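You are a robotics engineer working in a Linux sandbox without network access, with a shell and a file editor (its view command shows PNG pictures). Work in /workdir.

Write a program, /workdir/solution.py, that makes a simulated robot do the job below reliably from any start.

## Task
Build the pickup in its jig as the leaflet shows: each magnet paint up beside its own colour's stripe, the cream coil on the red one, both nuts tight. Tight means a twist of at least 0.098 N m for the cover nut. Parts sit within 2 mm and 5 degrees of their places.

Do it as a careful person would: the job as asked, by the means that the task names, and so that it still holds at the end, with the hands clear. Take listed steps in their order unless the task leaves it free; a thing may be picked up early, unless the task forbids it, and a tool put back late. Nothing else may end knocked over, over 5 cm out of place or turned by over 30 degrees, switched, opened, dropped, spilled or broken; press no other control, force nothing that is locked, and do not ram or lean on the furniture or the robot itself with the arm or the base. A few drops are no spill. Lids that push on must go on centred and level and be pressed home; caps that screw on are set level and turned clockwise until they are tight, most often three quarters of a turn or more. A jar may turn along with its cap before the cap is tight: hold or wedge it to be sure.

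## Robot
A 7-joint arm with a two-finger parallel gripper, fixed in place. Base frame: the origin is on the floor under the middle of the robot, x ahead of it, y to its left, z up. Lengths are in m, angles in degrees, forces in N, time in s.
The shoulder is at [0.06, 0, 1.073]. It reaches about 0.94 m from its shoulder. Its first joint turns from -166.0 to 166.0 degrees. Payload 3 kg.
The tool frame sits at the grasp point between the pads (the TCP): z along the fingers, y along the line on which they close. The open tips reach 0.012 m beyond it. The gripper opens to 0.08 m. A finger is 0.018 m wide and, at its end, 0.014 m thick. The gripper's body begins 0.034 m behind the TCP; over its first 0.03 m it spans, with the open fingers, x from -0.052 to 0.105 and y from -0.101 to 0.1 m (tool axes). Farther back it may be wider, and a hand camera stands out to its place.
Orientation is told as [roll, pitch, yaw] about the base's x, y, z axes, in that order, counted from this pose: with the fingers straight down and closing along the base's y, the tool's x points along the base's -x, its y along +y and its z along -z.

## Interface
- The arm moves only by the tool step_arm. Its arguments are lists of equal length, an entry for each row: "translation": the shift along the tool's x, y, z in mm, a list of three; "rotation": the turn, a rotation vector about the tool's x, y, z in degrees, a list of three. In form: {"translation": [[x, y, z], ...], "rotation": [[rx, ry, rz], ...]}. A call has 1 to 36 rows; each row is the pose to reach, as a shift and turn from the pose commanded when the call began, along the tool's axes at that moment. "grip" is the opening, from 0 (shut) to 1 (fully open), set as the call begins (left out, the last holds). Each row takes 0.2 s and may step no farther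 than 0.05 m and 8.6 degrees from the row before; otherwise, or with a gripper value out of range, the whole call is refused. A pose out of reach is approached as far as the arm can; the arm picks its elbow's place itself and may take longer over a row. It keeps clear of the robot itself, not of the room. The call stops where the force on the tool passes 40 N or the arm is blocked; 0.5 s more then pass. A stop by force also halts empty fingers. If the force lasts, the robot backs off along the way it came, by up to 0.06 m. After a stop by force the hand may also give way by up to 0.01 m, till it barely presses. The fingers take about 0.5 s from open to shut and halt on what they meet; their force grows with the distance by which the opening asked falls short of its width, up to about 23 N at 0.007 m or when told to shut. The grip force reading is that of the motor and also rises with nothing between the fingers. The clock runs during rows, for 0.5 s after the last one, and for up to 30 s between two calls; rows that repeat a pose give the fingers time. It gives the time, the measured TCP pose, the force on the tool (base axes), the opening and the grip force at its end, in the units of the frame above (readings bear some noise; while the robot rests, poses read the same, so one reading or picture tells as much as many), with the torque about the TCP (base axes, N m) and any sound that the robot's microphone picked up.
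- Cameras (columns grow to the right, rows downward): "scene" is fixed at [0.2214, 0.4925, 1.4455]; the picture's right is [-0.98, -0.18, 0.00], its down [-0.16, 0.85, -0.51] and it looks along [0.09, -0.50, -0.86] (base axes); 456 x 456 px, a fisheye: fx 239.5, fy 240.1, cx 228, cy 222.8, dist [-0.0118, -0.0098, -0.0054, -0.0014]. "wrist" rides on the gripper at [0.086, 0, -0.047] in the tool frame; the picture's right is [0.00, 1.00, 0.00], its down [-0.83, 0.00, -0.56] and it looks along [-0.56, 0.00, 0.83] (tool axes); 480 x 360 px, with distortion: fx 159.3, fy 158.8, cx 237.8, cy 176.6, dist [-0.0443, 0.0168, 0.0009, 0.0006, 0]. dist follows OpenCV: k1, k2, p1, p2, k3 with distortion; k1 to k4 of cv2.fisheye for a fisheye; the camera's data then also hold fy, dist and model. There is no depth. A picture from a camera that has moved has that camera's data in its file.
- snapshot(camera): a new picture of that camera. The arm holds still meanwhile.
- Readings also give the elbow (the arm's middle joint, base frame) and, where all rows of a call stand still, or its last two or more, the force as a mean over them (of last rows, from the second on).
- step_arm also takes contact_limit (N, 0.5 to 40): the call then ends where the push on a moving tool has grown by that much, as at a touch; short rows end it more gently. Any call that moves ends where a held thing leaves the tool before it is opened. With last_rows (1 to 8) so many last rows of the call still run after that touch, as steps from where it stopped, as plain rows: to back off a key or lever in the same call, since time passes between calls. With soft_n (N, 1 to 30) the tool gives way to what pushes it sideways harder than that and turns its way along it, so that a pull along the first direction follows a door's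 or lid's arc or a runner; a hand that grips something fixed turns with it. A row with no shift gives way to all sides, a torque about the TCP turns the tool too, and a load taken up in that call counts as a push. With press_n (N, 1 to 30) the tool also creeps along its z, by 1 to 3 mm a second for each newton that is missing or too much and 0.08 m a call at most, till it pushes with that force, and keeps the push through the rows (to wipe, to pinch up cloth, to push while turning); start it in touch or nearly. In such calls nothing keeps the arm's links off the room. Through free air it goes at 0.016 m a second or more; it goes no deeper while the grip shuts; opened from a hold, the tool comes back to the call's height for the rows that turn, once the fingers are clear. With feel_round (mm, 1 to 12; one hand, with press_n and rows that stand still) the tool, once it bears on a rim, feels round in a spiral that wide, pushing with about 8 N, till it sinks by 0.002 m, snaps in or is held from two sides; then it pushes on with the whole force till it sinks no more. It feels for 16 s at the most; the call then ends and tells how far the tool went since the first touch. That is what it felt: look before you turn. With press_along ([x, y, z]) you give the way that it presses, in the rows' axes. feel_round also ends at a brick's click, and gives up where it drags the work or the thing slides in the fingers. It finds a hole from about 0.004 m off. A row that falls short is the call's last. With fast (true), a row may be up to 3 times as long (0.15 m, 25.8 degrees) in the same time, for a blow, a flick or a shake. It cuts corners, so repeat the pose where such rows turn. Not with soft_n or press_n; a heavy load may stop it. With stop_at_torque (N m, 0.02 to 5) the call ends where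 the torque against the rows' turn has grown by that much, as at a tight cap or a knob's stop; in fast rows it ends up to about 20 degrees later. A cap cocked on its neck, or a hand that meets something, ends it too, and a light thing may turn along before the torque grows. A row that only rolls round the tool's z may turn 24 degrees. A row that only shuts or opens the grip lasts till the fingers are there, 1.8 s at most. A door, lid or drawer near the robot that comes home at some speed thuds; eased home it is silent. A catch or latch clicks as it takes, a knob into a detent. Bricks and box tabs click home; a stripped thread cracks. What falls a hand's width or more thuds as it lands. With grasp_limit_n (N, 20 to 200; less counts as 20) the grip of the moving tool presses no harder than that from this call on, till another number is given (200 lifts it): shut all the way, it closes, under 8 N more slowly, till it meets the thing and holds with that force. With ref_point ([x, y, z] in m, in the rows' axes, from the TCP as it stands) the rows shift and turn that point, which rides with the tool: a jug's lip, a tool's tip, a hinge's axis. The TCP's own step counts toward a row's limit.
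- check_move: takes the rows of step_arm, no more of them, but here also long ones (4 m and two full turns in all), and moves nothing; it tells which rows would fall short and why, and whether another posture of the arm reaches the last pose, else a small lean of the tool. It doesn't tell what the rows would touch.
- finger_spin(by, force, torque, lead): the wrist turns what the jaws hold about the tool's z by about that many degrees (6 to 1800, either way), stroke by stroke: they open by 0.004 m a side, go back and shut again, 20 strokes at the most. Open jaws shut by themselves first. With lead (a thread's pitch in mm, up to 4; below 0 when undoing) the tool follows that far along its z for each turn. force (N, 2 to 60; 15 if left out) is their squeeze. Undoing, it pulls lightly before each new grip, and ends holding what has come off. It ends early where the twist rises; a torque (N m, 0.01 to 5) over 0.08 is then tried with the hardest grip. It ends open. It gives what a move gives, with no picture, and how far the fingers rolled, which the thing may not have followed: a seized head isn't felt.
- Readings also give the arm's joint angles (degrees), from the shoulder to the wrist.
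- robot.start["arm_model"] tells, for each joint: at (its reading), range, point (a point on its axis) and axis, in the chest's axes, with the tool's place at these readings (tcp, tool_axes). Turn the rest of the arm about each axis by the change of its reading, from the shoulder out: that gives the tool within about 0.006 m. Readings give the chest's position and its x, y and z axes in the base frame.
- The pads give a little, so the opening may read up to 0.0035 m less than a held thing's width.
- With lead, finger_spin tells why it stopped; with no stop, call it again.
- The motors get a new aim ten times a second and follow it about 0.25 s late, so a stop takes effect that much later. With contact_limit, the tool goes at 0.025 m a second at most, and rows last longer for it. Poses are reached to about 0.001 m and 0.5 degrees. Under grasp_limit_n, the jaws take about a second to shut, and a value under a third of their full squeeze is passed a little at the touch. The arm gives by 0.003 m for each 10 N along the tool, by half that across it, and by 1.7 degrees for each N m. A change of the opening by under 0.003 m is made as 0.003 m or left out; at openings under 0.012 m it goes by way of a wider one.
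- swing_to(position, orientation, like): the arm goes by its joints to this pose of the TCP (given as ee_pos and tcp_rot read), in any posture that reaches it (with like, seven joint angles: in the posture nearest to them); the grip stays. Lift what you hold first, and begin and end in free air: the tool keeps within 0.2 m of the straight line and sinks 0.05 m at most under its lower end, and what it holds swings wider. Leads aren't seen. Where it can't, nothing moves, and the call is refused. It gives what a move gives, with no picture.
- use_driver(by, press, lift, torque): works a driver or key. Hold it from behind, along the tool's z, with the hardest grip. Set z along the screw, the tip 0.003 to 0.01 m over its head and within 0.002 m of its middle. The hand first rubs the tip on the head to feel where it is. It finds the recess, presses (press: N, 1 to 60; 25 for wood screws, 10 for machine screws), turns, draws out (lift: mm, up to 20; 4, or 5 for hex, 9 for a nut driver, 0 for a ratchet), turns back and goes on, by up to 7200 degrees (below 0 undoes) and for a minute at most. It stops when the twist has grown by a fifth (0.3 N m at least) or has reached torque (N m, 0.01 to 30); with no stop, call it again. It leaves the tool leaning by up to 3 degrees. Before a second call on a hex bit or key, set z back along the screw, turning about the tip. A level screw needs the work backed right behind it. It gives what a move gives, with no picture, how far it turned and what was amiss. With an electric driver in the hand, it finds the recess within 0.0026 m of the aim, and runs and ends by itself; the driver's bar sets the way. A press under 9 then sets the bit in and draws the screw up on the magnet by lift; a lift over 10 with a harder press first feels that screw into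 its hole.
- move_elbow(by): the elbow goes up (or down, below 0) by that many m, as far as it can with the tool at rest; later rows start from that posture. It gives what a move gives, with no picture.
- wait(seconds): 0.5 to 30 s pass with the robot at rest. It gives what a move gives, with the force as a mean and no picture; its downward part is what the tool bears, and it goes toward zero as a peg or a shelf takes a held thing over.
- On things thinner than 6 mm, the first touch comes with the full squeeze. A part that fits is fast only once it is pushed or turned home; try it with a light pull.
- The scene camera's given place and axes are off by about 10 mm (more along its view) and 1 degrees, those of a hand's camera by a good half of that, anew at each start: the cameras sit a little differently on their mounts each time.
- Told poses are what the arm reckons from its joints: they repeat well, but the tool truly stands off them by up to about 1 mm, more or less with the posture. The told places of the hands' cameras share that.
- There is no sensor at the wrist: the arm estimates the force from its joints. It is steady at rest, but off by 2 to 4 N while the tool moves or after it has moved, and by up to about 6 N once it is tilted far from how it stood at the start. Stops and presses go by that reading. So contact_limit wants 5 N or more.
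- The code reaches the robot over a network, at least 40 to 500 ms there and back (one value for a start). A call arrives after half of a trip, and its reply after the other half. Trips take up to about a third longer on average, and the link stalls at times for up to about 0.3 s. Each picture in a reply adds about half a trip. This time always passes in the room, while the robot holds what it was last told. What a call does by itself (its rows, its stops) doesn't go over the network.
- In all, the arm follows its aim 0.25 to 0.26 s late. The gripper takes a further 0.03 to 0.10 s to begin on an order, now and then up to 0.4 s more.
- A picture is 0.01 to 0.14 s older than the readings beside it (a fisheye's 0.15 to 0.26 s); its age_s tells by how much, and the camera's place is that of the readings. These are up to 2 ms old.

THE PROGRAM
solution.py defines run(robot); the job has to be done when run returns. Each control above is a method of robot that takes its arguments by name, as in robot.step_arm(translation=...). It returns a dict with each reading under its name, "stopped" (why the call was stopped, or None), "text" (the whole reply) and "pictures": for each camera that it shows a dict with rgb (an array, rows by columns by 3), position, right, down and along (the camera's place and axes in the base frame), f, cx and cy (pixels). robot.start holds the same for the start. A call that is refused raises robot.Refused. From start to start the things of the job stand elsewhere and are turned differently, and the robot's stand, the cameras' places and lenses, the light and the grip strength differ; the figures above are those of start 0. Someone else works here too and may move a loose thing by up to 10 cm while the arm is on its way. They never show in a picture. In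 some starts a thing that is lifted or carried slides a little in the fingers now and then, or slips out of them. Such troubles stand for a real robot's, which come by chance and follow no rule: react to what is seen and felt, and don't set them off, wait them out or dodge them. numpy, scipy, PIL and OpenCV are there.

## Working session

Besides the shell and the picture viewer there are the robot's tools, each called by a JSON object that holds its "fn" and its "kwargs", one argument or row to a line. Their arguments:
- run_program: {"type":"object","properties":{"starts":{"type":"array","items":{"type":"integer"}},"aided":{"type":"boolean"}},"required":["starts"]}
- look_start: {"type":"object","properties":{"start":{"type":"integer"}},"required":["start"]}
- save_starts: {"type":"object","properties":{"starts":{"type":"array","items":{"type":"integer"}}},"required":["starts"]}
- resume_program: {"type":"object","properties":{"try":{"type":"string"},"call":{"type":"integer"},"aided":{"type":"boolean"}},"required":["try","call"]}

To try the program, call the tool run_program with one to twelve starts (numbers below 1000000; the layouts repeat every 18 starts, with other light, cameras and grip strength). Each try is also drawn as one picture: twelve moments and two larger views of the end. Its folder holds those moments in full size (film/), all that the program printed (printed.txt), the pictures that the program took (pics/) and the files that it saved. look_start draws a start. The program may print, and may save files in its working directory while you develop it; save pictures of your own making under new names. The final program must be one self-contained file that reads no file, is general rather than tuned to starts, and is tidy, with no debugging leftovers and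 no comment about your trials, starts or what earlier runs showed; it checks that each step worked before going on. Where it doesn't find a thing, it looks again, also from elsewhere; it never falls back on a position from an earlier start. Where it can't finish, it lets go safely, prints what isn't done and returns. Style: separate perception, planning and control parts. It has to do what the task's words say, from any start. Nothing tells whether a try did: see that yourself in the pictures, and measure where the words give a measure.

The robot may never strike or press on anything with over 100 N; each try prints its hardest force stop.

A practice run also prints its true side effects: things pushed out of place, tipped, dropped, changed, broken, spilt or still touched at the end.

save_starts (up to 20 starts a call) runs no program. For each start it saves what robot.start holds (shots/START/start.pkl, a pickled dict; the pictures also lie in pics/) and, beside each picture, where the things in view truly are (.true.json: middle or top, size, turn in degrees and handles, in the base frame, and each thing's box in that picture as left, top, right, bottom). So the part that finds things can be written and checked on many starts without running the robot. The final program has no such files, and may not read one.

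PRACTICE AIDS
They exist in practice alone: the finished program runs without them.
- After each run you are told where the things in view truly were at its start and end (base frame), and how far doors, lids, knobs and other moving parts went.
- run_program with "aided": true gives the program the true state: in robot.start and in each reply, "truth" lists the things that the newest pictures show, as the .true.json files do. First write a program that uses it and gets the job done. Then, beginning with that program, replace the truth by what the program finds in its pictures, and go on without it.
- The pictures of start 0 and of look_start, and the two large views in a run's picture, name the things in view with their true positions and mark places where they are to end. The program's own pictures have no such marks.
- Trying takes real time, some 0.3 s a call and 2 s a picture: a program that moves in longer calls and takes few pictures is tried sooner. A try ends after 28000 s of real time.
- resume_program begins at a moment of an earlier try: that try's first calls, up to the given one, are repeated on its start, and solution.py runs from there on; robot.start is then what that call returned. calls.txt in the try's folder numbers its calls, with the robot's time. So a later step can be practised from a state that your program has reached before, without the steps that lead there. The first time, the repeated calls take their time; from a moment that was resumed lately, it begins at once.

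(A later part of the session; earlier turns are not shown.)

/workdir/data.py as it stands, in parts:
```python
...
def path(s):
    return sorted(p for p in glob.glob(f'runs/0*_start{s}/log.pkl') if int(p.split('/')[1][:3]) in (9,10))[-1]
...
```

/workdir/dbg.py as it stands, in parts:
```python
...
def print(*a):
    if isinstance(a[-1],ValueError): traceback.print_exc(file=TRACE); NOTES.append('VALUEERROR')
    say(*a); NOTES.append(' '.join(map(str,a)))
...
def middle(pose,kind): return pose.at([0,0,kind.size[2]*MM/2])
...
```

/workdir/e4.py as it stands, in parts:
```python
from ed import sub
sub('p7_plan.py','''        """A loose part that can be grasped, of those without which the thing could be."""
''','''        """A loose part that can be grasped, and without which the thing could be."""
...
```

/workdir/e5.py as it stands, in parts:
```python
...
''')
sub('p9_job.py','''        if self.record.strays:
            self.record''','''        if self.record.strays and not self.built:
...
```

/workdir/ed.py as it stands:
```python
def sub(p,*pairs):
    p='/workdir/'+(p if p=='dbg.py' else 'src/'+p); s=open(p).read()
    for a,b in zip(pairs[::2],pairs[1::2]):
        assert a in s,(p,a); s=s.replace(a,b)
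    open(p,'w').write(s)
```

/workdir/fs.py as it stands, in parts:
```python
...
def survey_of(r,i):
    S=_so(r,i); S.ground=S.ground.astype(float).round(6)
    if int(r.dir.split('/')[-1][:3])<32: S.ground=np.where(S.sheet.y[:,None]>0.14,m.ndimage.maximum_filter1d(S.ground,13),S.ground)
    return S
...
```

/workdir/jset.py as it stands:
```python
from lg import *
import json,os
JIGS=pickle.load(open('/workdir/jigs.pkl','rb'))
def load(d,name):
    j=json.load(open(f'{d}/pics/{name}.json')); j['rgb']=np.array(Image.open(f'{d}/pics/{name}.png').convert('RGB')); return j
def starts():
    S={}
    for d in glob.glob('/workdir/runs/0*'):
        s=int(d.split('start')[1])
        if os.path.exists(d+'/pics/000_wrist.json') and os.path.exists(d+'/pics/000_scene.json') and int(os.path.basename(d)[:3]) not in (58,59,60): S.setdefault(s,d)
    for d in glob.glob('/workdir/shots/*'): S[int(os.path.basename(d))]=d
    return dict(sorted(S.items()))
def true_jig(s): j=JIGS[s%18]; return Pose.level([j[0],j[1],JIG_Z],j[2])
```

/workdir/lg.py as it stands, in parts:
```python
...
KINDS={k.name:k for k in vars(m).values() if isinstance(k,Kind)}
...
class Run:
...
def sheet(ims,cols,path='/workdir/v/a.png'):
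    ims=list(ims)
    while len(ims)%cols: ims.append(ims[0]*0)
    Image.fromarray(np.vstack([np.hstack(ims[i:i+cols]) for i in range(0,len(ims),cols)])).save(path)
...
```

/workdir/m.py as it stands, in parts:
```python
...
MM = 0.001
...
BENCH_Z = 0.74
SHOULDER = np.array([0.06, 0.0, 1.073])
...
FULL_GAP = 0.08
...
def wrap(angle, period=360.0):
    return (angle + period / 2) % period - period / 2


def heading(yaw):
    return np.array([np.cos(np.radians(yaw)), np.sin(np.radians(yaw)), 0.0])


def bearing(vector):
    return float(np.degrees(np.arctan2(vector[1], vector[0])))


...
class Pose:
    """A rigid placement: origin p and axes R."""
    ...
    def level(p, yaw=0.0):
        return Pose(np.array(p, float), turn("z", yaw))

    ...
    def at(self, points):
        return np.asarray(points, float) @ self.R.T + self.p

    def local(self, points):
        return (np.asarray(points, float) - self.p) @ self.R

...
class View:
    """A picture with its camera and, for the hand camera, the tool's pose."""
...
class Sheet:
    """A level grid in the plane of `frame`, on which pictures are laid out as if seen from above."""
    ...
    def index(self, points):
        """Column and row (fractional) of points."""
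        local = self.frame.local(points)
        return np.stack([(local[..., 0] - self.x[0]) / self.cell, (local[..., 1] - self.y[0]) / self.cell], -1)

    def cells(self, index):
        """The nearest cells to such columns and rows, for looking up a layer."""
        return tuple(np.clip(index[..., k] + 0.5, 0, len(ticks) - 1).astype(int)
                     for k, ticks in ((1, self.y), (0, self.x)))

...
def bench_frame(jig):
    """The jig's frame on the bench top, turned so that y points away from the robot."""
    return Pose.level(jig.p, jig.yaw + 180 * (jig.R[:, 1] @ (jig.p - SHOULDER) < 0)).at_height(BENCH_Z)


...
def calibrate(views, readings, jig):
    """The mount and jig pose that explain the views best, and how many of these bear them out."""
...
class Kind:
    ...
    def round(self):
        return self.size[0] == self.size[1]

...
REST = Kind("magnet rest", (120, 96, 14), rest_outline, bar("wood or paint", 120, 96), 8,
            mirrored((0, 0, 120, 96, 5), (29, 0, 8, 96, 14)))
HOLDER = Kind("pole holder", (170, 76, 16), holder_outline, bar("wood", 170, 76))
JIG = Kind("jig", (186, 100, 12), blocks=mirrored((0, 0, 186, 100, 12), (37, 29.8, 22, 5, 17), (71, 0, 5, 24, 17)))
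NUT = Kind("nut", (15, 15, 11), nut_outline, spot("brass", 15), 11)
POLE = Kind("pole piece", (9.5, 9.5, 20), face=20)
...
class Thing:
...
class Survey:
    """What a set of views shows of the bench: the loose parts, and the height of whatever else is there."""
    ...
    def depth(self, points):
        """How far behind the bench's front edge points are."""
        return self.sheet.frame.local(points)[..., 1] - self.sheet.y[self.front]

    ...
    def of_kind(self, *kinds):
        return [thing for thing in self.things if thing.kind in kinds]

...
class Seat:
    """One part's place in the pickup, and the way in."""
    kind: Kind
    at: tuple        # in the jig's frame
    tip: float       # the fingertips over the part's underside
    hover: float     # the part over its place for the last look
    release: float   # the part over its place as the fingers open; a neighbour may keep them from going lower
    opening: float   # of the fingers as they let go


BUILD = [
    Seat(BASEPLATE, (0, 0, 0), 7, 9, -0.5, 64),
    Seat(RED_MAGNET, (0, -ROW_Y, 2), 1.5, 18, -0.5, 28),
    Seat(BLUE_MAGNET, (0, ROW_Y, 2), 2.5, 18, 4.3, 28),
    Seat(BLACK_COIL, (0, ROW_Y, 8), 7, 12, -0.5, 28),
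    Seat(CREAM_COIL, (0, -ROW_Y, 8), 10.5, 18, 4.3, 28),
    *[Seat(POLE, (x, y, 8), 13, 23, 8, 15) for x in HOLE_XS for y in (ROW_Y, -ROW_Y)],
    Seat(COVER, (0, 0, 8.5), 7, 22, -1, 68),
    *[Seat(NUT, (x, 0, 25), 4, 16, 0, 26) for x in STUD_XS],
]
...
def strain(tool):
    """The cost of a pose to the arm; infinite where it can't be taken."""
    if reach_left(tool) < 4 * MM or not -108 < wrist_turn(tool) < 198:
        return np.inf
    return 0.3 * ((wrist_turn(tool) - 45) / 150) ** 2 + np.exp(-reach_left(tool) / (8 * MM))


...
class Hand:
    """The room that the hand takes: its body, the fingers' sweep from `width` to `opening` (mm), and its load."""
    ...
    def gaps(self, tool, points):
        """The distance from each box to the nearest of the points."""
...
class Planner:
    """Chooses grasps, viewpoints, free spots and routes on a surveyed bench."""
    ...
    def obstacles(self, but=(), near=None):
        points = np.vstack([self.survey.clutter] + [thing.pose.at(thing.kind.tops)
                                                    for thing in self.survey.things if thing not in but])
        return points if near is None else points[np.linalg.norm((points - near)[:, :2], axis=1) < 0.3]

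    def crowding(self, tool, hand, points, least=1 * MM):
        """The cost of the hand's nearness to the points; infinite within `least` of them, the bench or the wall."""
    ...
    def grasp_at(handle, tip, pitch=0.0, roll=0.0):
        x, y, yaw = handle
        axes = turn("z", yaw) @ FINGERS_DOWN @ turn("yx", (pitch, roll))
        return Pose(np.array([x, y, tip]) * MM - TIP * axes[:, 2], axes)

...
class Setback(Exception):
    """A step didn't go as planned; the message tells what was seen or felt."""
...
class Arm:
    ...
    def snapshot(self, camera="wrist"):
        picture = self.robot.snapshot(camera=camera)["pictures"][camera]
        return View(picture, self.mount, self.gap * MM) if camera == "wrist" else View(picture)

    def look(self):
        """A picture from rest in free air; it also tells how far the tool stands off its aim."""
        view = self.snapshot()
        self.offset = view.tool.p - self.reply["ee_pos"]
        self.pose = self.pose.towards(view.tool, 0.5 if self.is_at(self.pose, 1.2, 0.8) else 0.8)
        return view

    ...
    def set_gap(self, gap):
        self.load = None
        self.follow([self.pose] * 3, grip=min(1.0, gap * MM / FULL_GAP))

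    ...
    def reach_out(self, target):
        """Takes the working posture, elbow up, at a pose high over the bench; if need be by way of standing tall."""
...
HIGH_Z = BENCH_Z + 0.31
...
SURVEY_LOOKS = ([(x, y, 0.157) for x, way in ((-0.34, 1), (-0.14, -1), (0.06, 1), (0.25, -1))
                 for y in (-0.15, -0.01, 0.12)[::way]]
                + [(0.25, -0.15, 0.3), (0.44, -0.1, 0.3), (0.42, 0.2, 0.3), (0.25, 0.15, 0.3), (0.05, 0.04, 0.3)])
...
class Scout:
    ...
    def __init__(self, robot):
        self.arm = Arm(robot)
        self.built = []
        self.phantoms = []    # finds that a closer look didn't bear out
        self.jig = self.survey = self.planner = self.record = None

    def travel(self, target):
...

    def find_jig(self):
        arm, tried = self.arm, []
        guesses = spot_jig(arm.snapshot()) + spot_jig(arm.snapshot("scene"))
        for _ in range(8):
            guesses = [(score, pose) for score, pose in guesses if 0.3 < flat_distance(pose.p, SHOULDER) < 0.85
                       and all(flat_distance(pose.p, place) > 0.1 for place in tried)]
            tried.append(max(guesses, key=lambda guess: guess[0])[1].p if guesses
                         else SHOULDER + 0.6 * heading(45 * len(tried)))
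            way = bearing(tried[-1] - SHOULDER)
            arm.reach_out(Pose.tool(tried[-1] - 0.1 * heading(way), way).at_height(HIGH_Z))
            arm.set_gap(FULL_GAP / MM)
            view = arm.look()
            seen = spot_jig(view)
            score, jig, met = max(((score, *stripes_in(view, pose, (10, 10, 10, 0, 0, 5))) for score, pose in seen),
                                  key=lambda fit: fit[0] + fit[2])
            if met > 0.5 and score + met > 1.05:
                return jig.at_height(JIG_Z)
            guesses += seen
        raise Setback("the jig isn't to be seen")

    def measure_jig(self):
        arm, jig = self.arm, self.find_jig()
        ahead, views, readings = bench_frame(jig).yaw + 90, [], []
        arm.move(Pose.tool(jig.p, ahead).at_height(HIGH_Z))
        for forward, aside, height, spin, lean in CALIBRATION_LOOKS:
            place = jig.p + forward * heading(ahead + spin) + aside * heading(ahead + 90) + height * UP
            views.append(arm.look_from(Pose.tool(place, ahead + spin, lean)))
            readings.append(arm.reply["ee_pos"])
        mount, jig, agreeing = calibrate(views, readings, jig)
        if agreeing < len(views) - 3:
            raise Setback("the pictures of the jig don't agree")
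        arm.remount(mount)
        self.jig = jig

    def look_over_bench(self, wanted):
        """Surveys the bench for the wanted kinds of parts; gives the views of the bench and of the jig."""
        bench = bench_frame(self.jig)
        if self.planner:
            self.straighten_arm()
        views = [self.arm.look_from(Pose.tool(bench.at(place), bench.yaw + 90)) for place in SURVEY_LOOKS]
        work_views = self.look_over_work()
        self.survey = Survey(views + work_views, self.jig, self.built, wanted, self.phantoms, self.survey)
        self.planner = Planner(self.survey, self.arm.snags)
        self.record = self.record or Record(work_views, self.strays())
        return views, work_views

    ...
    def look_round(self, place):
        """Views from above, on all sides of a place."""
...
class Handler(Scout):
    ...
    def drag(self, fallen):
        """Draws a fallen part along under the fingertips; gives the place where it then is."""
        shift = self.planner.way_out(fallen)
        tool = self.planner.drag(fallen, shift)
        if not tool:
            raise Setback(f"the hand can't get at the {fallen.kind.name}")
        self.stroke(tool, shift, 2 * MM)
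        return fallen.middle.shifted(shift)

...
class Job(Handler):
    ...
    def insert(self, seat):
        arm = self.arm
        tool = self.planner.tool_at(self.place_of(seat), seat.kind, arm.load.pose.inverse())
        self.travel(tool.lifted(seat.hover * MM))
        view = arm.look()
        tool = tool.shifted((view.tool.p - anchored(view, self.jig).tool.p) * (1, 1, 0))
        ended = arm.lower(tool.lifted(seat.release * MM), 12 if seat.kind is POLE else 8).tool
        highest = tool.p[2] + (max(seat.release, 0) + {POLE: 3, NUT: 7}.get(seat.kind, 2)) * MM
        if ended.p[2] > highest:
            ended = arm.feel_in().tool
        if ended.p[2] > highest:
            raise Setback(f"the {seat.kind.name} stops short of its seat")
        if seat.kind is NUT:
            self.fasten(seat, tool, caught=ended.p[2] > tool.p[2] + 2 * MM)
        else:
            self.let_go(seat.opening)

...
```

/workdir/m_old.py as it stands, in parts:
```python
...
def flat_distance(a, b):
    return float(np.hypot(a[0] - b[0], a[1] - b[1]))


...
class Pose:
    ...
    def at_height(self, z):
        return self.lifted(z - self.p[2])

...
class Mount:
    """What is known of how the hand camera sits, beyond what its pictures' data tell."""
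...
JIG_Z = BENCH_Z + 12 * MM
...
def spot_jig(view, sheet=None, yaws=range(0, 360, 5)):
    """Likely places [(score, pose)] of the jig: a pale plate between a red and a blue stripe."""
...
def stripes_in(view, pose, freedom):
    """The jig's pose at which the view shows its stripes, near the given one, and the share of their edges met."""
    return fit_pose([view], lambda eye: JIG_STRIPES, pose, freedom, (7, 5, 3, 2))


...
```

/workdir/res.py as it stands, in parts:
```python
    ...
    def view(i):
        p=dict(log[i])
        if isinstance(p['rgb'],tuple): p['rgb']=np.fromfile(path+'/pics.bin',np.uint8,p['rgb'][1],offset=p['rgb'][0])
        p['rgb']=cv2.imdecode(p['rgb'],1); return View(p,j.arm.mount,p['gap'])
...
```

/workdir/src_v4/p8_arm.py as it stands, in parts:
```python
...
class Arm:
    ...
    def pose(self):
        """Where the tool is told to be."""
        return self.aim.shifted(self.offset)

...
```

```bash
cd /workdir; for d in runs/047_start1084 runs/038_start1048 runs/052_start130; do echo $d; grep -n -E "nut\[35[0-9]|get at" $d/trace.txt | cut -c1-150 | head; done; n=$(grep -n "visit nut\[35" runs/047_start1084/trace.txt | head -1 | cut -d: -f1); sed -n "$n,\$p" runs/047_start1084/trace.txt | cut -c1-170 | head -50; python - <<'E'
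from jset import *
d='runs/062_start1102'
ims=[np.ascontiguousarray(load(d,f'{n}_wrist')['rgb'][::-1,::-1]) for n in (852,1066,1070,1075)]
sheet(ims,2)
E
```

```text
runs/047_start1084
346:[812|287]  visit nut[356.  56. -12.]b1.82
348:[814|288]  move_aside nut[356.  56. -12.]b1.82
349:[814|288]   make_room nut[356.  56. -12.]b1.82
352:[814|288] Setback: the hand can't get at the nut
358:[864|309]  visit nut[356.  56. -12.]b1.84
360:[866|310]  move_aside nut[356.  57. -12.]b1.84
runs/038_start1048
406:[1037|376]  visit nut[356.  57. -12.]b1.94
408:[1039|377]  move_aside nut[356.  57. -12.]b1.94
runs/052_start130
[812|287]  visit nut[356.  56. -12.]b1.82
[814|288]      seen nut 1 shown 0.91 moved [-0.1  0.2] 0.0 | true [ 0.2  0.8 -0.5]  tilt 0
[814|288]  move_aside nut[356.  56. -12.]b1.82
[814|288]   make_room nut[356.  56. -12.]b1.82
[814|288]    lift_off
[814|288]     drag
[814|288] Setback: the hand can't get at the nut
[814|288] recover
[817|288]  look_over_bench
[817|288]   straighten_arm
[864|309]  [('magne', -221, 112, -12, 1.72), ('nut', 356, 56, -12, 1.84)]
[864|309] fetch nut(61.0, 0, 25)
[864|309]  visit nut[356.  56. -12.]b1.84
[866|310]      seen nut 1 shown 0.89 moved [0.3 0.2] 0.0 | true [-0.1  0.7 -0.5]  tilt 0
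[866|310]  move_aside nut[356.  57. -12.]b1.84
[868|311]        seen nut 2 shown 0.93 moved [ 0.  -0.1] 0.0 | true [-0.1  0.8 -0.5]  tilt 0
[871|312]     lower off [-0.01  0.2  -0.18]
[873|313]      gap 14.3 N 41.8 grasp [-10.6   6.1  17. ] tilt 42
[874|313]   set_down
[876|314]      held nut [-0.8 -0.3 -0.5] tilt 0 vs 0 
[878|315]       held nut [-1.1 -0.  -0.2] tilt 0 vs 0 
[878|315]    lower off [-0.07  0.18  0.53]
[881|315]  visit nut[285.  60. -12.]b3.00
[883|316]      seen nut 1 shown 1.00 moved [ 0.1 -0.3] 0.0 | true [-0.3  1.2 -0.5]  tilt 0
[885|317]       seen nut 2 shown 0.99 moved [-0.2  0.1] 0.0 | true [-0.1  1.1 -0.5]  tilt 0
[888|318]    lower off [ 0.23 -0.72 -0.24]
[890|319]     gap 14.9 N 41.9 grasp [ 0.   0.  16.3] tilt 0
[891|319] insert nut(61.0, 0, 25)
[893|320]    held nut [-1.1 -1.3 -0.4] tilt 0 vs 0 
[894|320]     ! step_arm stopped in row 8: the force on the tool changed by as much as was aske F [1.1, -0.7, 0.9] gap 0.0149 []
[895|321]     held nut [-0.9 -1.3 -0.2] tilt 0 vs 0 
[895|321]  lower off [-0.42 -0.67  4.3 ]
[895|321]  screw
[896|321]     ! finger_spin  F [0.6, 0.2, -1.6] gap 0.025 ['fingers rolled: 720.0', 'strokes: 5']
[897|321]     ! finger_spin  F [1.9, 1.1, -0.3] gap 0.025 ['fingers rolled: 720.0', 'strokes: 5']
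[898|321]     ! finger_spin  F [0.7, -1.3, 0.0] gap 0.025 ['fingers rolled: 720.0', 'strokes: 5']
[899|321]     ! finger_spin the twist at the wrist rose to the torque asked for F [-0.6, 0.0, -1.0] gap 0.025 ['fingers rolled: 2.0', 'strokes: 2', 'stopped: the twist at
[900|321]     ! finger_spin the twist at the wrist rose to the torque asked for F [-0.4, 0.5, -1.1] gap 0.025 ['fingers rolled: 2.0', 'strokes: 2', 'stopped: the twist at
[905|321]   wring 90.0
[909|321]   wring 90.0
[912|321]      ! step_arm stopped in row 3: the torque grew by the amount asked; the commanded p F [0.8, -0.3, -0.5] gap 0.0149 []
[913|321]   wring 7.0
[916|321]      ! step_arm stopped in row 2: the torque grew by the amount asked; the commanded p F [1.2, 1.1, 0.1] gap 0.0149 []
[917|321]   wring 3.5
[924|322]      ! step_arm stopped in row 10: the force on the tool changed by as much as was ask F [-0.1, -1.0, -1.5] gap 0.0 []
[925|323]   lower off [-0.42  0.48  3.68]
[925|323]  touch 0.5
[937|327] tick_off nut(61.0, 0, 25)
[941|327] The pickup is built.
```

View /workdir/v/a.png

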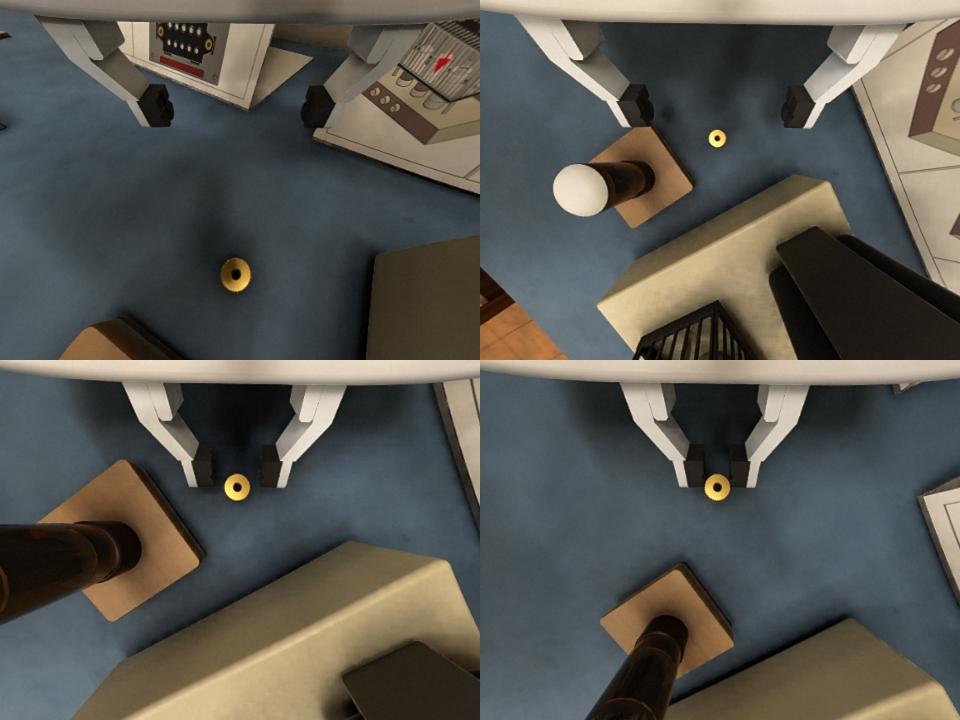

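```bash
cd /workdir; cat > t102.py <<'E'
from jset import *
def from_pics(d):
    T=true_jig(int(d.split('start')[1]))
    names=sorted((os.path.basename(p)[:-5] for p in glob.glob(d+'/pics/*wrist.json')),key=lambda n:int(n.split('_')[0]))
    V=[View(load(d,n)) for n in names[3:13]]
    mount,jig,ag=calibrate(V,[v.tool.p for v in V],T); print(ag,jig.p,jig.yaw)
    views=[View(load(d,n),mount) for n in names[13:34]]
    return Survey(views,jig,[],[s.kind for s in BUILD],[],None),jig
if __name__=='__main__':
    S,jig=from_pics('runs/062_start1102')
    del S.mosaic
    pickle.dump((S.ground,S.front,[(t.kind.name,t.pose.p,t.pose.R,t.belief) for t in S.things],jig.p,jig.yaw),open('s1102.pkl','wb'))
E
python t102.py; cat > t103.py <<'E'
from jset import *
def surveys():
    g,f,th,p,yaw=pickle.load(open('s1102.pkl','rb')); jig=Pose.level(p,yaw)
    S=Survey.__new__(Survey); S.sheet=Sheet(bench_frame(jig),0.51,0.30,1.5*MM); S.ground,S.front=g,f; S.things=[Thing(KINDS[n],Pose(p,R),b) for n,p,R,b in th]; S.built=[]
    yield '1102',S,jig
    for n,s in ((47,1084),(38,1048),(52,130)):
        r=Run(n,s); e=[e for e in r.ev if e[0]=='survey'][0]; S=survey_of(r,e[1]); S.ground=S.ground.astype(float).round(6); yield s,S,r.jig
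if __name__=='__main__':
  for name,S,jig in surveys():
    nut=max(S.of_kind(NUT),key=lambda t:jig.local(t.pose.p)[0]); S.things=[t for t in S.things if t is nut or t.kind in (JIG,HOLDER,REST)]
    P=Planner(S,[]); pts=P.obstacles([nut],nut.pose.p); H=Hand(26,15); out=[]
    for yaw,off,pitch,roll in product(np.arange(0,360,7.5),(0,-4,4),range(-30,61,6),(0,-8,8,-16,16)):
        tip=max(4,1.8+9*abs(np.sin(np.radians(pitch)))+21*abs(np.sin(np.radians(roll))))
        tool=nut.pose@P.grasp_at((*(off*heading(yaw))[:2],yaw),tip,pitch,roll)
        if strain(tool)<np.inf and P.crowding(tool,H,pts)<np.inf:
            out.append((round(H.gaps(tool,pts).min()*1000,1),round(wrap(tool.yaw-jig.yaw)),off,pitch,roll))
    print(name,len(out)); 
    for key,f in (('now',lambda o:o[4]==0 and o[3]<=42),('pitch48',lambda o:o[4]==0 and o[3]==48),('pitch54',lambda o:o[4]==0 and o[3]==54),('roll8',lambda o:abs(o[4])==8 and o[3]<=42),('roll16',lambda o:abs(o[4])==16 and o[3]<=42)):
        o=sorted(filter(f,out),reverse=True); print('  ',key,len(o),o[:3])
E
time python t103.py
```

```text
9 [0.388 0.58  0.752] -45.029538389799654
1102 0
   now 0 []
   pitch48 0 []
   pitch54 0 []
   roll8 0 []
   roll16 0 []
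1084 0
   now 0 []
   pitch48 0 []
   pitch54 0 []
   roll8 0 []
   roll16 0 []
1048 2
   now 1 [(np.float64(2.1), 150, 4, 42, 0)]
   pitch48 0 []
   pitch54 0 []
   roll8 1 [(np.float64(1.1), 157, 4, 36, -8)]
   roll16 0 []
130 0
   now 0 []
   pitch48 0 []
   pitch54 0 []
   roll8 0 []
   roll16 0 []
real	0m13.919s
user	0m13.983s
sys	0m0.120s
```

```bash
cd /workdir; cat > t104.py <<'E'
from t103 import *
ims=[]
for name,S,jig in surveys():
    nut=max(S.of_kind(NUT),key=lambda t:jig.local(t.pose.p)[0]); S.things=[t for t in S.things if t is nut or t.kind in (JIG,HOLDER,REST)]
    sh=Sheet(Pose(nut.pose.p,jig.R),0.15,0.15,0.6*MM); g=S.ground[S.sheet.cells(S.sheet.index(sh.points))]-BENCH_Z
    im=cv2.applyColorMap(np.clip(g/0.15*255,0,255).astype(np.uint8),cv2.COLORMAP_TURBO)[...,::-1].copy(); cv2.circle(im,(250,250),12,(255,255,0),2)
    im=np.ascontiguousarray(im[::-1]); cv2.putText(im,str(name),(3,14),0,0.5,(255,255,255),1); ims.append(im)
    P=Planner(S,[]); pts=P.obstacles([nut],nut.pose.p); H=Hand(26,15); out=[]
    for yaw,off,pitch in product(np.arange(0,360,7.5),(0,-4,4),range(-30,61,6)):
        tip=max(4,1.8+9*abs(np.sin(np.radians(pitch))))
        tool=nut.pose@P.grasp_at((*(off*heading(yaw))[:2],yaw),tip,pitch,0)
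        if strain(tool)==np.inf or tool.at(H.corners)[:,2].min()<BENCH_Z+MM: continue
        loc=tool.local(pts)[:,None]; depth=np.minimum(loc-H.low,H.high-loc).min(2); k=np.unravel_index(depth.argmax(),depth.shape)
        out.append((round(float(depth.max())*1000,1),round(wrap(tool.yaw-jig.yaw)),off,pitch,int(k[1]),(loc[k[0],0]*1000).round().tolist(),((jig.local(pts[k[0]])-jig.local(nut.pose.p))*1000).round().tolist()))
    print(name)
    for o in sorted(out)[:5]: print('  ',o)
sheet(ims,2)
E
python t104.py
```

```text
1102
   (-0.4, 150, 4, 42, 1, [75.0, 44.0, -31.0], [-2.0, -50.0, 90.0])
   (2.3, 150, 0, 42, 1, [72.0, 44.0, -33.0], [-2.0, -50.0, 90.0])
   (3.6, 158, 4, 42, 1, [71.0, 47.0, -35.0], [-2.0, -50.0, 90.0])
   (3.8, -30, -4, -24, 0, [-28.0, -72.0, -35.0], [-34.0, -64.0, 60.0])
   (4.1, 165, 4, 42, 1, [66.0, 49.0, -39.0], [-2.0, -50.0, 90.0])
1084
   (-0.5, 150, 4, 42, 1, [75.0, 45.0, -30.0], [-2.0, -50.0, 90.0])
   (2.2, 150, 0, 42, 1, [72.0, 45.0, -33.0], [-2.0, -50.0, 90.0])
   (3.5, 157, 4, 42, 1, [71.0, 47.0, -35.0], [-2.0, -50.0, 90.0])
   (3.8, -30, -4, -24, 0, [-28.0, -72.0, -35.0], [-34.0, -64.0, 60.0])
   (4.4, 142, 4, 36, 1, [75.0, 41.0, -35.0], [-2.0, -50.0, 90.0])
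1048
   (-1.8, 150, 4, 42, 1, [76.0, 55.0, -30.0], [-6.0, -60.0, 90.0])
   (0.4, 150, 0, 42, 1, [74.0, 49.0, -31.0], [-2.0, -55.0, 90.0])
   (1.4, 157, 4, 42, 1, [72.0, 52.0, -33.0], [-2.0, -55.0, 90.0])
   (2.1, 157, 0, 42, 1, [72.0, 50.0, -33.0], [3.0, -55.0, 90.0])
   (3.1, 150, -4, 42, 1, [71.0, 49.0, -34.0], [-2.0, -55.0, 90.0])
130
   (-0.6, 150, 4, 42, 1, [75.0, 45.0, -30.0], [-2.0, -50.0, 90.0])
   (2.1, 150, 0, 42, 1, [72.0, 45.0, -33.0], [-2.0, -50.0, 90.0])
   (3.4, 157, 4, 42, 1, [71.0, 47.0, -34.0], [-2.0, -50.0, 90.0])
   (4.3, 142, 4, 36, 1, [75.0, 41.0, -35.0], [-2.0, -50.0, 90.0])
   (4.8, 150, -4, 42, 1, [69.0, 45.0, -36.0], [-2.0, -50.0, 90.0])
```

View /workdir/v/a.png

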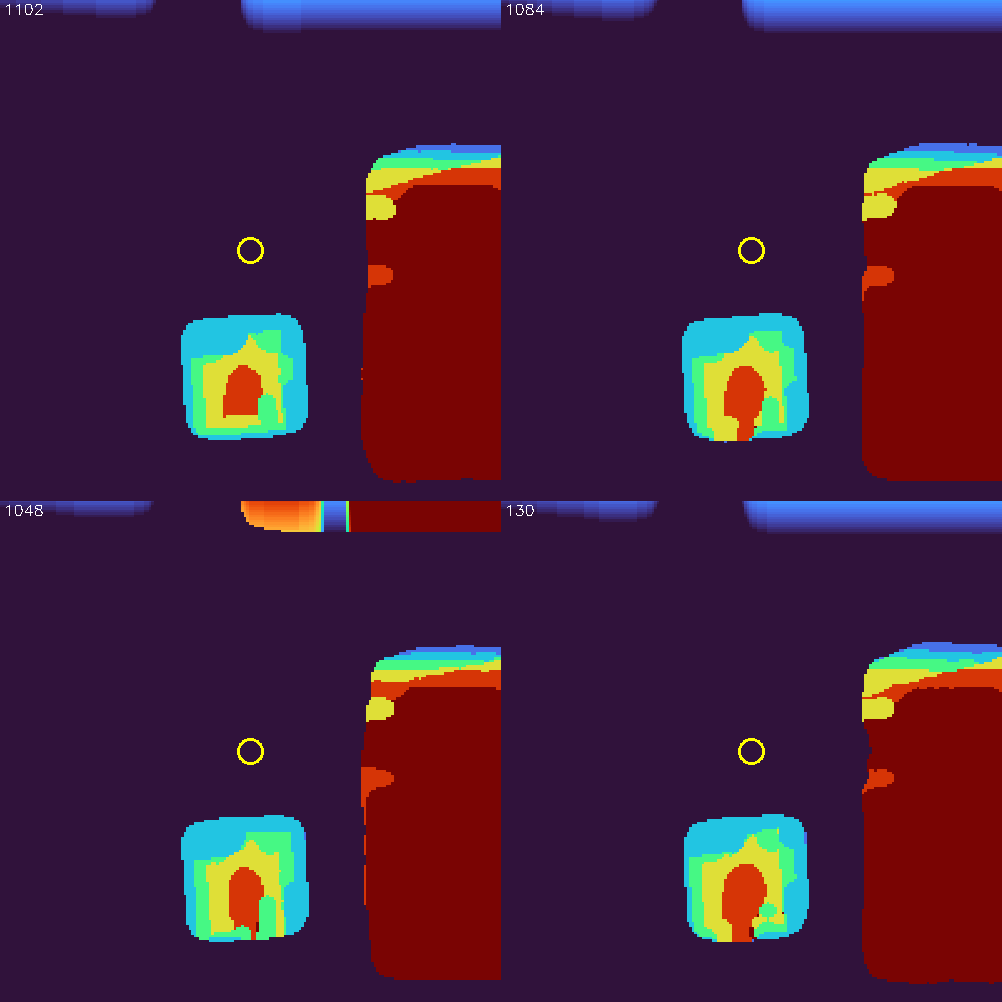

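```bash
cd /workdir; cat res.py at.py; cat > t105.py <<'E'
from jset import *
import m_old
from multiprocessing import Pool
cv2.setNumThreads(1)
def job(d):
    s=int(d.split('start')[1]); T=true_jig(s)
    try: r=Run('/workdir/'+d)
    except Exception: return
    idx=[i for i,p in enumerate(r.log) if p['tag']=='recover/measure_jig']
    if len(idx)<14: return
    r.mount=Mount()
    v=r.view(idx[-12]); t0=time.time(); seen=spot_jig(v); t1=time.time()-t0
    fits=[(round(a,2),round(met,2),int(flat_distance(q.p,T.p)*1000),q) for a,p in seen for q,met in [stripes_in(v,p,(10,10,10,0,0,5))]]
    jig=max(fits,key=lambda f:f[0]+f[1])[3].at_height(JIG_Z)
    V=[r.view(i) for i in idx[-11:-1]]
    mount,j,ag=calibrate(V,[x.tool.p for x in V],jig)
    M=np.r_[mount.error.p,Rotation.from_matrix(mount.error.R).as_rotvec(),mount.lift]
    print(d[5:],'%.1f'%t1,[f[:3] for f in fits],'agree',ag,'dM %.2f %.3f'%(np.abs(M-r.raw[:7])[[0,1,2,6]].max()*1000,np.degrees(np.abs(M-r.raw[:7])[3:6].max())),'dj %.2f'%(flat_distance(j.p,r.jig.p)*1000),flush=True)
ds={int(d.split('start')[1]):d for d in sorted(glob.glob('runs/0[4-6]*')) if os.path.exists(d+'/log.pkl') and d[5:8] not in('058','059','060')}
with Pool(2) as P: P.map(job,list(ds.values())[-44:],1)
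E
export MALLOC_TRIM_THRESHOLD_=1000000000 MALLOC_MMAP_THRESHOLD_=1000000000; time timeout 560 python t105.py
```

```text
def restore(j,path,upto):
    log,ev=pickle.load(open(path+'/log.pkl','rb')); KINDS={k.name:k for k in globals().values() if isinstance(k,Kind)}
    e=[e for e in ev if e[0]=='jig'][-1]; M=e[1]; j.arm.mount=Mount(CAMERA_AT+M[7:10],Pose(M[:3],Rotation.from_rotvec(M[3:6]).as_matrix()),M[6]); j.jig=Pose.level(e[2],e[3])
    f=[e for e in ev if e[0]=='find' and log[e[1]-1]['call']<=upto][-1]; sv=[e for e in ev if e[0]=='survey' and e[1]<=f[1]][-1]
    def view(i):
        p=dict(log[i])
        if isinstance(p['rgb'],tuple): p['rgb']=np.fromfile(path+'/pics.bin',np.uint8,p['rgb'][1],offset=p['rgb'][0])
        p['rgb']=cv2.imdecode(p['rgb'],1); return View(p,j.arm.mount,p['gap'])
    S=Survey.__new__(Survey); S.sheet=Sheet(bench_frame(j.jig),0.51,0.30,1.5*MM); S.ground,S.front=sv[2].astype(float).round(6),sv[3]; S.things=[]; S.built=j.built
    for n,p,R,b,built in f[5]:
        t=Thing(KINDS[n],Pose(p,R),b); S.things.append(t)
        if built: j.built.append(t); j.todo.remove(min((s for s in j.todo if s.kind is t.kind),key=lambda s:flat_distance(j.jig.at(np.array(s.at)*MM),p)))
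    j.survey=S; j.planner=Planner(S,j.arm.snags); j.record=_Record([view(i) for i in range(f[7]-4,f[7])],[]); RECORD[0]=0
    EVENTS.append(e)
    return KINDS[f[3]],Pose(f[8][0],f[8][1]) if f[8] else Pose(f[4])
def run(robot):
    np.set_printoptions(suppress=True, precision=4, linewidth=200)
    TAP[0]=Tap(robot); j=JOB[0]=Job(TAP[0])
    try:
        kind,place=restore(j,*RESUME); j.arm.look(); j.arm.look()
        BODY(j,kind,place)
    except Exception: traceback.print_exc(file=TRACE)
    finally:
        PICS.close(); pickle.dump((LOG,EVENTS),open('log.pkl','wb')); builtins.print(NOTES)
RESUME=('/workdir/runs/057_start131',1830)
def BODY(j,kind,place):
    j.recover(Cramped('x')); say(j.arm.reply['joint angles']); j.do_step(); j.leave()
043_start1058 3.1 [(0.83, 0.87, 13), (0.51, 0.35, 263), (0.45, 0.28, 273)] agree 10 dM 0.00 0.000 dj 0.00
043_start1063 3.0 [(0.86, 0.75, 7), (0.48, 0.41, 195), (0.48, 0.31, 174)] agree 10 dM 0.00 0.000 dj 0.00
043_start1072 3.0 [(0.9, 0.84, 5), (0.53, 0.38, 330), (0.46, 0.55, 412)] agree 10 dM 0.00 0.000 dj 0.00
043_start1069 3.1 [(0.78, 0.78, 2), (0.58, 0.35, 807), (0.47, 0.45, 328)] agree 10 dM 0.00 0.000 dj 0.00
043_start1077 3.1 [(0.84, 0.69, 5), (0.4, 0.24, 357), (0.39, 0.42, 497)] agree 10 dM 0.00 0.001 dj 0.00
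047_start1078 3.2 [(0.83, 0.7, 1), (0.52, 0.5, 215), (0.49, 0.35, 217)] agree 10 dM 0.00 0.000 dj 0.00
047_start1079 3.2 [(0.85, 0.69, 2), (0.48, 0.5, 293), (0.43, 0.29, 302)] agree 10 dM 0.00 0.000 dj 0.00
048_start1080 3.1 [(0.82, 0.73, 8), (0.53, 0.53, 256), (0.46, 0.47, 256)] agree 10 dM 0.00 0.000 dj 0.00
047_start1082 3.3 [(0.87, 0.88, 5), (0.56, 0.47, 320), (0.44, 0.26, 219)] agree 10 dM 0.00 0.000 dj 0.00
047_start1083 3.2 [(0.83, 0.89, 1), (0.44, 0.45, 503), (0.39, 0.33, 291)] agree 10 dM 0.00 0.000 dj 0.00
047_start1084 3.4 [(0.82, 0.85, 4), (0.56, 0.48, 283), (0.48, 0.36, 321)] agree 10 dM 0.00 0.000 dj 0.00
048_start120 4.1 [(0.81, 0.87, 2), (0.49, 0.26, 292), (0.46, 0.29, 303)] agree 10 dM 0.00 0.000 dj 0.00
048_start121 4.4 [(0.83, 0.73, 6), (0.58, 0.33, 229), (0.52, 0.5, 194)] agree 10 dM 0.00 0.000 dj 0.00
048_start122 3.2 [(0.88, 0.88, 7), (0.55, 0.42, 278), (0.48, 0.56, 299)] agree 10 dM 0.00 0.000 dj 0.00
050_start1090 3.4 [(0.81, 0.87, 5), (0.49, 0.35, 331), (0.44, 0.46, 295)] agree 10 dM 0.00 0.000 dj 0.00
050_start1089 3.6 [(0.83, 0.85, 3), (0.55, 0.44, 255), (0.54, 0.35, 295)] agree 10 dM 0.00 0.000 dj 0.00
050_start1091 3.2 [(0.82, 0.84, 9), (0.61, 0.35, 251), (0.46, 0.36, 357)] agree 10 dM 0.00 0.000 dj 0.00
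050_start1092 4.7 [(0.81, 0.88, 4), (0.49, 0.41, 275), (0.47, 0.25, 318)] agree 10 dM 0.00 0.000 dj 0.00
051_start123 4.2 [(0.82, 0.71, 2), (0.4, 0.21, 362), (0.39, 0.28, 497)] agree 10 dM 0.00 0.000 dj 0.00
051_start124 3.7 [(0.83, 0.88, 3), (0.56, 0.48, 230), (0.45, 0.24, 249)] agree 10 dM 0.00 0.000 dj 0.00
051_start125 3.9 [(0.8, 0.72, 11), (0.43, 0.43, 308), (0.42, 0.44, 289)] agree 10 dM 0.00 0.000 dj 0.00
051_start126 3.0 [(0.87, 0.86, 5), (0.5, 0.36, 281), (0.46, 0.41, 260)] agree 10 dM 0.00 0.000 dj 0.00
052_start127 3.2 [(0.86, 0.64, 6), (0.58, 0.4, 231), (0.5, 0.36, 173)] agree 10 dM 0.00 0.000 dj 0.00
052_start128 3.3 [(0.85, 0.88, 3), (0.54, 0.45, 298), (0.42, 0.41, 223)] agree 10 dM 0.00 0.000 dj 0.00
052_start129 3.5 [(0.9, 0.91, 8), (0.44, 0.48, 507), (0.4, 0.26, 104)] agree 10 dM 0.00 0.000 dj 0.00
052_start130 3.2 [(0.84, 0.88, 2), (0.55, 0.6, 273), (0.49, 0.42, 314)] agree 10 dM 0.00 0.000 dj 0.00
053_start2 3.5 [(0.81, 0.89, 7), (0.51, 0.52, 303), (0.4, 0.26, 270)] agree 10 dM 0.00 0.000 dj 0.00
053_start9 3.6 [(0.78, 0.7, 4), (0.55, 0.51, 251), (0.51, 0.39, 282)] agree 10 dM 0.00 0.000 dj 0.00
055_start0 3.7 [(0.82, 0.7, 7), (0.49, 0.38, 266), (0.45, 0.46, 262)] agree 10 dM 0.00 0.000 dj 0.00
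055_start15 3.4 [(0.78, 0.68, 6), (0.39, 0.34, 354), (0.39, 0.34, 527)] agree 10 dM 0.00 0.000 dj 0.00
056_start1093 3.7 [(0.83, 0.71, 6), (0.54, 0.17, 226), (0.51, 0.49, 192)] agree 10 dM 0.00 0.000 dj 0.00
056_start1094 3.2 [(0.85, 0.88, 6), (0.51, 0.55, 255), (0.46, 0.56, 303)] agree 10 dM 0.00 0.000 dj 0.00
056_start1095 3.8 [(0.8, 0.7, 6), (0.41, 0.37, 312), (0.41, 0.5, 523)] agree 10 dM 0.00 0.000 dj 0.00
056_start1096 3.3 [(0.81, 0.9, 7), (0.54, 0.44, 192), (0.46, 0.52, 246)] agree 10 dM 0.00 0.000 dj 0.00
056_start1097 3.6 [(0.79, 0.7, 0), (0.47, 0.43, 314), (0.42, 0.35, 287)] agree 10 dM 0.00 0.000 dj 0.00
056_start1098 3.2 [(0.87, 0.87, 5), (0.51, 0.44, 284), (0.47, 0.44, 269)] agree 10 dM 0.00 0.000 dj 0.00
057_start131 3.5 [(0.87, 0.86, 3), (0.52, 0.35, 296), (0.43, 0.53, 325)] agree 10 dM 0.00 0.000 dj 0.00
057_start132 3.5 [(0.82, 0.84, 9), (0.53, 0.44, 276), (0.5, 0.43, 213)] agree 10 dM 0.00 0.000 dj 0.00
057_start133 3.3 [(0.84, 0.85, 5), (0.49, 0.48, 330), (0.44, 0.34, 188)] agree 10 dM 0.00 0.000 dj 0.00
057_start134 3.2 [(0.81, 0.69, 6), (0.51, 0.49, 339), (0.51, 0.31, 305)] agree 10 dM 0.00 0.000 dj 0.00
061_start135 3.3 [(0.83, 0.9, 10), (0.59, 0.42, 274), (0.55, 0.39, 296)] agree 10 dM 0.00 0.000 dj 0.00
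061_start136 3.5 [(0.83, 0.7, 4), (0.5, 0.31, 339), (0.43, 0.51, 406)] agree 10 dM 0.00 0.000 dj 0.00
061_start137 4.1 [(0.85, 0.85, 9), (0.61, 0.48, 201), (0.46, 0.27, 344)] agree 10 dM 0.00 0.001 dj 0.00
061_start138 3.9 [(0.84, 0.85, 5), (0.52, 0.39, 279), (0.48, 0.32, 309)] agree 10 dM 0.00 0.000 dj 0.00
real	3m0.841s
user	5m56.945s
sys	0m0.713s
```

```bash
cd /workdir; python - <<'E'
from ed import sub
s=open('src/p9_job.py').read()
a=s.index('    def find_jig'); b=s.index('    def measure_jig')
s=s[:a]+'''    def find_jig(self):
        """Looks from above at the likeliest places in front of the robot, till one of them shows the jig."""
        arm = self.arm
        guesses = [(0.6, Pose(SHOULDER + 0.55 * heading(way))) for way in (45, 0, 90, -45)]
        guesses += spot_jig(arm.snapshot()) + spot_jig(arm.snapshot("scene"))
        for _ in range(12):
            guesses = [(score, pose) for score, pose in guesses
                       if 0.3 < flat_distance(pose.p, SHOULDER) < 0.85 and abs(bearing(pose.p - SHOULDER)) < 110]
            place = max(guesses, key=lambda guess: guess[0])[1].p
            way = bearing(place - SHOULDER)
            with suppress(Setback):
                arm.reach_out(Pose.tool(place - 0.1 * heading(way), way).at_height(HIGH_Z))
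            arm.set_gap(FULL_GAP / MM)
            view = arm.look()
            seen = spot_jig(view)
            score, jig, met = max(((score, *stripes_in(view, pose, (10, 10, 10, 0, 0, 5))) for score, pose in seen),
                                  key=lambda fit: fit[0] + fit[2])
            if score + met > 1.3 and flat_distance(jig.p, arm.pose.p) < 0.25:
                return jig.at_height(JIG_Z)
            guesses = [(score - (flat_distance(pose.p, place) < 0.1), pose) for score, pose in guesses + seen]
        raise Setback("the jig isn't to be seen")

'''+s[b:]
open('src/p9_job.py','w').write(s)
sub('p9_job.py',
'''        self.phantoms = []    # finds that a closer look didn't bear out
''','''        self.phantoms = []    # finds that a closer look didn't bear out
        self.nooks = []       # places that seem too tight for the hand, to be seen from all sides in the next survey
''',
'''for place in SURVEY_LOOKS]
''','''for place in SURVEY_LOOKS]
        while self.nooks:
            views += self.look_round(self.nooks.pop())
''',
'''        if not tool:
            raise Setback(f"the hand can't get''','''        if not tool:
            self.nooks.append(fallen.middle.at_height(BENCH_Z).p)
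            raise Setback(f"the hand can't get''',
'''        highest = tool.p[2] + (max(seat.release, 0) + {POLE: 3, NUT: 7}.get(seat.kind, 2)) * MM
''','''        highest = tool.p[2] + seat.highest * MM
''')
sub('p7_plan.py',
'''    opening: float   # of the fingers as they let go
''','''    highest: float   # the part over its place where it stops, at the most; it may have slid in the fingers
    opening: float   # of the fingers as they let go
''',
'7, 9, -0.5, 64)','7, 9, -0.5, 3.5, 64)','1.5, 18, -0.5, 28)','1.5, 18, -0.5, 3.5, 28)','2.5, 18, 4.3, 28)','2.5, 18, 4.3, 6.3, 28)',
'7, 12, -0.5, 28)','7, 12, -0.5, 3.5, 28)','10.5, 18, 4.3, 28)','10.5, 18, 4.3, 6.3, 28)','13, 23, 8, 15)','13, 23, 8, 11, 15)',
'7, 22, -1, 68)','7, 22, -1, 3.5, 68)','4, 16, 0, 26)','4, 16, 0, 7, 26)')
E
sh mk.sh; awk 'length>120' m.py; grep -h -A7 "insert cover" runs/0[3-6]*/trace.txt | grep "  lower off" | grep -v "     lower" | awk -F'[][]' '{split($4,a," "); print a[3]}' | sort -n | tr '\n' ' '; echo; for k in baseplate "red magnet" "black coil" "blue magnet" "cream coil" pole nut; do echo "$k: "; grep -h -A7 "insert $k" runs/0[3-6]*/trace.txt | grep -E "^\[[0-9|]+\]  lower off" | awk -F'[][]' '{split($4,a," "); print a[3]}' | sort -n | tail -22 | tr '\n' ' '; echo; done
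```

```text
0.86 0.86 0.97 1.09 1.11 1.11 1.14 1.14 1.15 1.19 1.2 1.22 1.24 1.27 1.33 1.33 1.33 1.34 1.36 1.37 1.4 1.4 1.4 1.4 1.4 1.41 1.41 1.44 1.44 1.45 1.46 1.48 1.48 1.49 1.52 1.52 1.61 1.62 1.64 1.69 1.88 2. 2.22 2.82 2.83 2.98 3.26 3.26 3.28 3.29 3.3 3.3 3.31 3.32 3.35 3.36 3.38 3.39 3.43 3.44 3.5 3.5 3.51 3.52 3.54 3.54 3.57 3.58 3.58 3.58 3.64 3.66 3.7 3.72 3.73 3.73 3.75 3.76 3.76 3.78 3.86 3.86 3.93 12.46 14.98 15.2 15.2 15.31 15.35 15.36 15.37 15.41 15.52 15.53 15.78 27.58 
baseplate: 
0.59 0.59 0.6 0.6 0.61 0.61 0.64 0.64 0.67 0.71 0.73 0.74 0.74 0.79 0.82 0.83 0.91 0.92 2.72 3.04 3.52 3.69 
red magnet: 
1.13 1.14 1.15 1.15 1.16 1.16 1.16 1.17 1.17 1.18 1.21 1.24 1.24 1.25 1.29 1.32 1.41 1.46 2.09 3.97 9.56 10.82 
black coil: 
1.01 1.03 1.04 1.06 1.07 1.08 1.11 1.11 1.12 1.12 1.13 1.15 1.22 1.23 1.28 1.28 1.29 1.36 1.95 2.45 3.44 3.6 
blue magnet: 
0.43 0.44 0.47 0.47 0.48 0.5 0.52 0.53 0.56 0.58 0.63 0.67 0.7 0.75 0.79 0.83 0.84 0.85 0.86 1.02 1.16 6.35 
cream coil: 
0.48 0.49 0.52 0.54 0.54 0.59 0.61 0.64 0.69 0.69 0.69 0.7 0.76 0.78 0.86 0.93 0.94 0.95 0.98 1.03 1.39 1.39 
pole: 
5.12 5.35 5.37 11.95 11.98 12.13 12.14 12.21 12.23 12.23 12.24 12.24 12.25 12.25 12.26 12.3 12.45 12.51 12.53 13.31 15.22 15.5 
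nut: 
8.86 9.11 9.11 9.21 9.25 9.42 9.47 9.48 9.57 9.61 9.7 9.74 9.75 9.79 9.84 9.84 9.95 10. 10.05 10.16 10.3 10.33 
```

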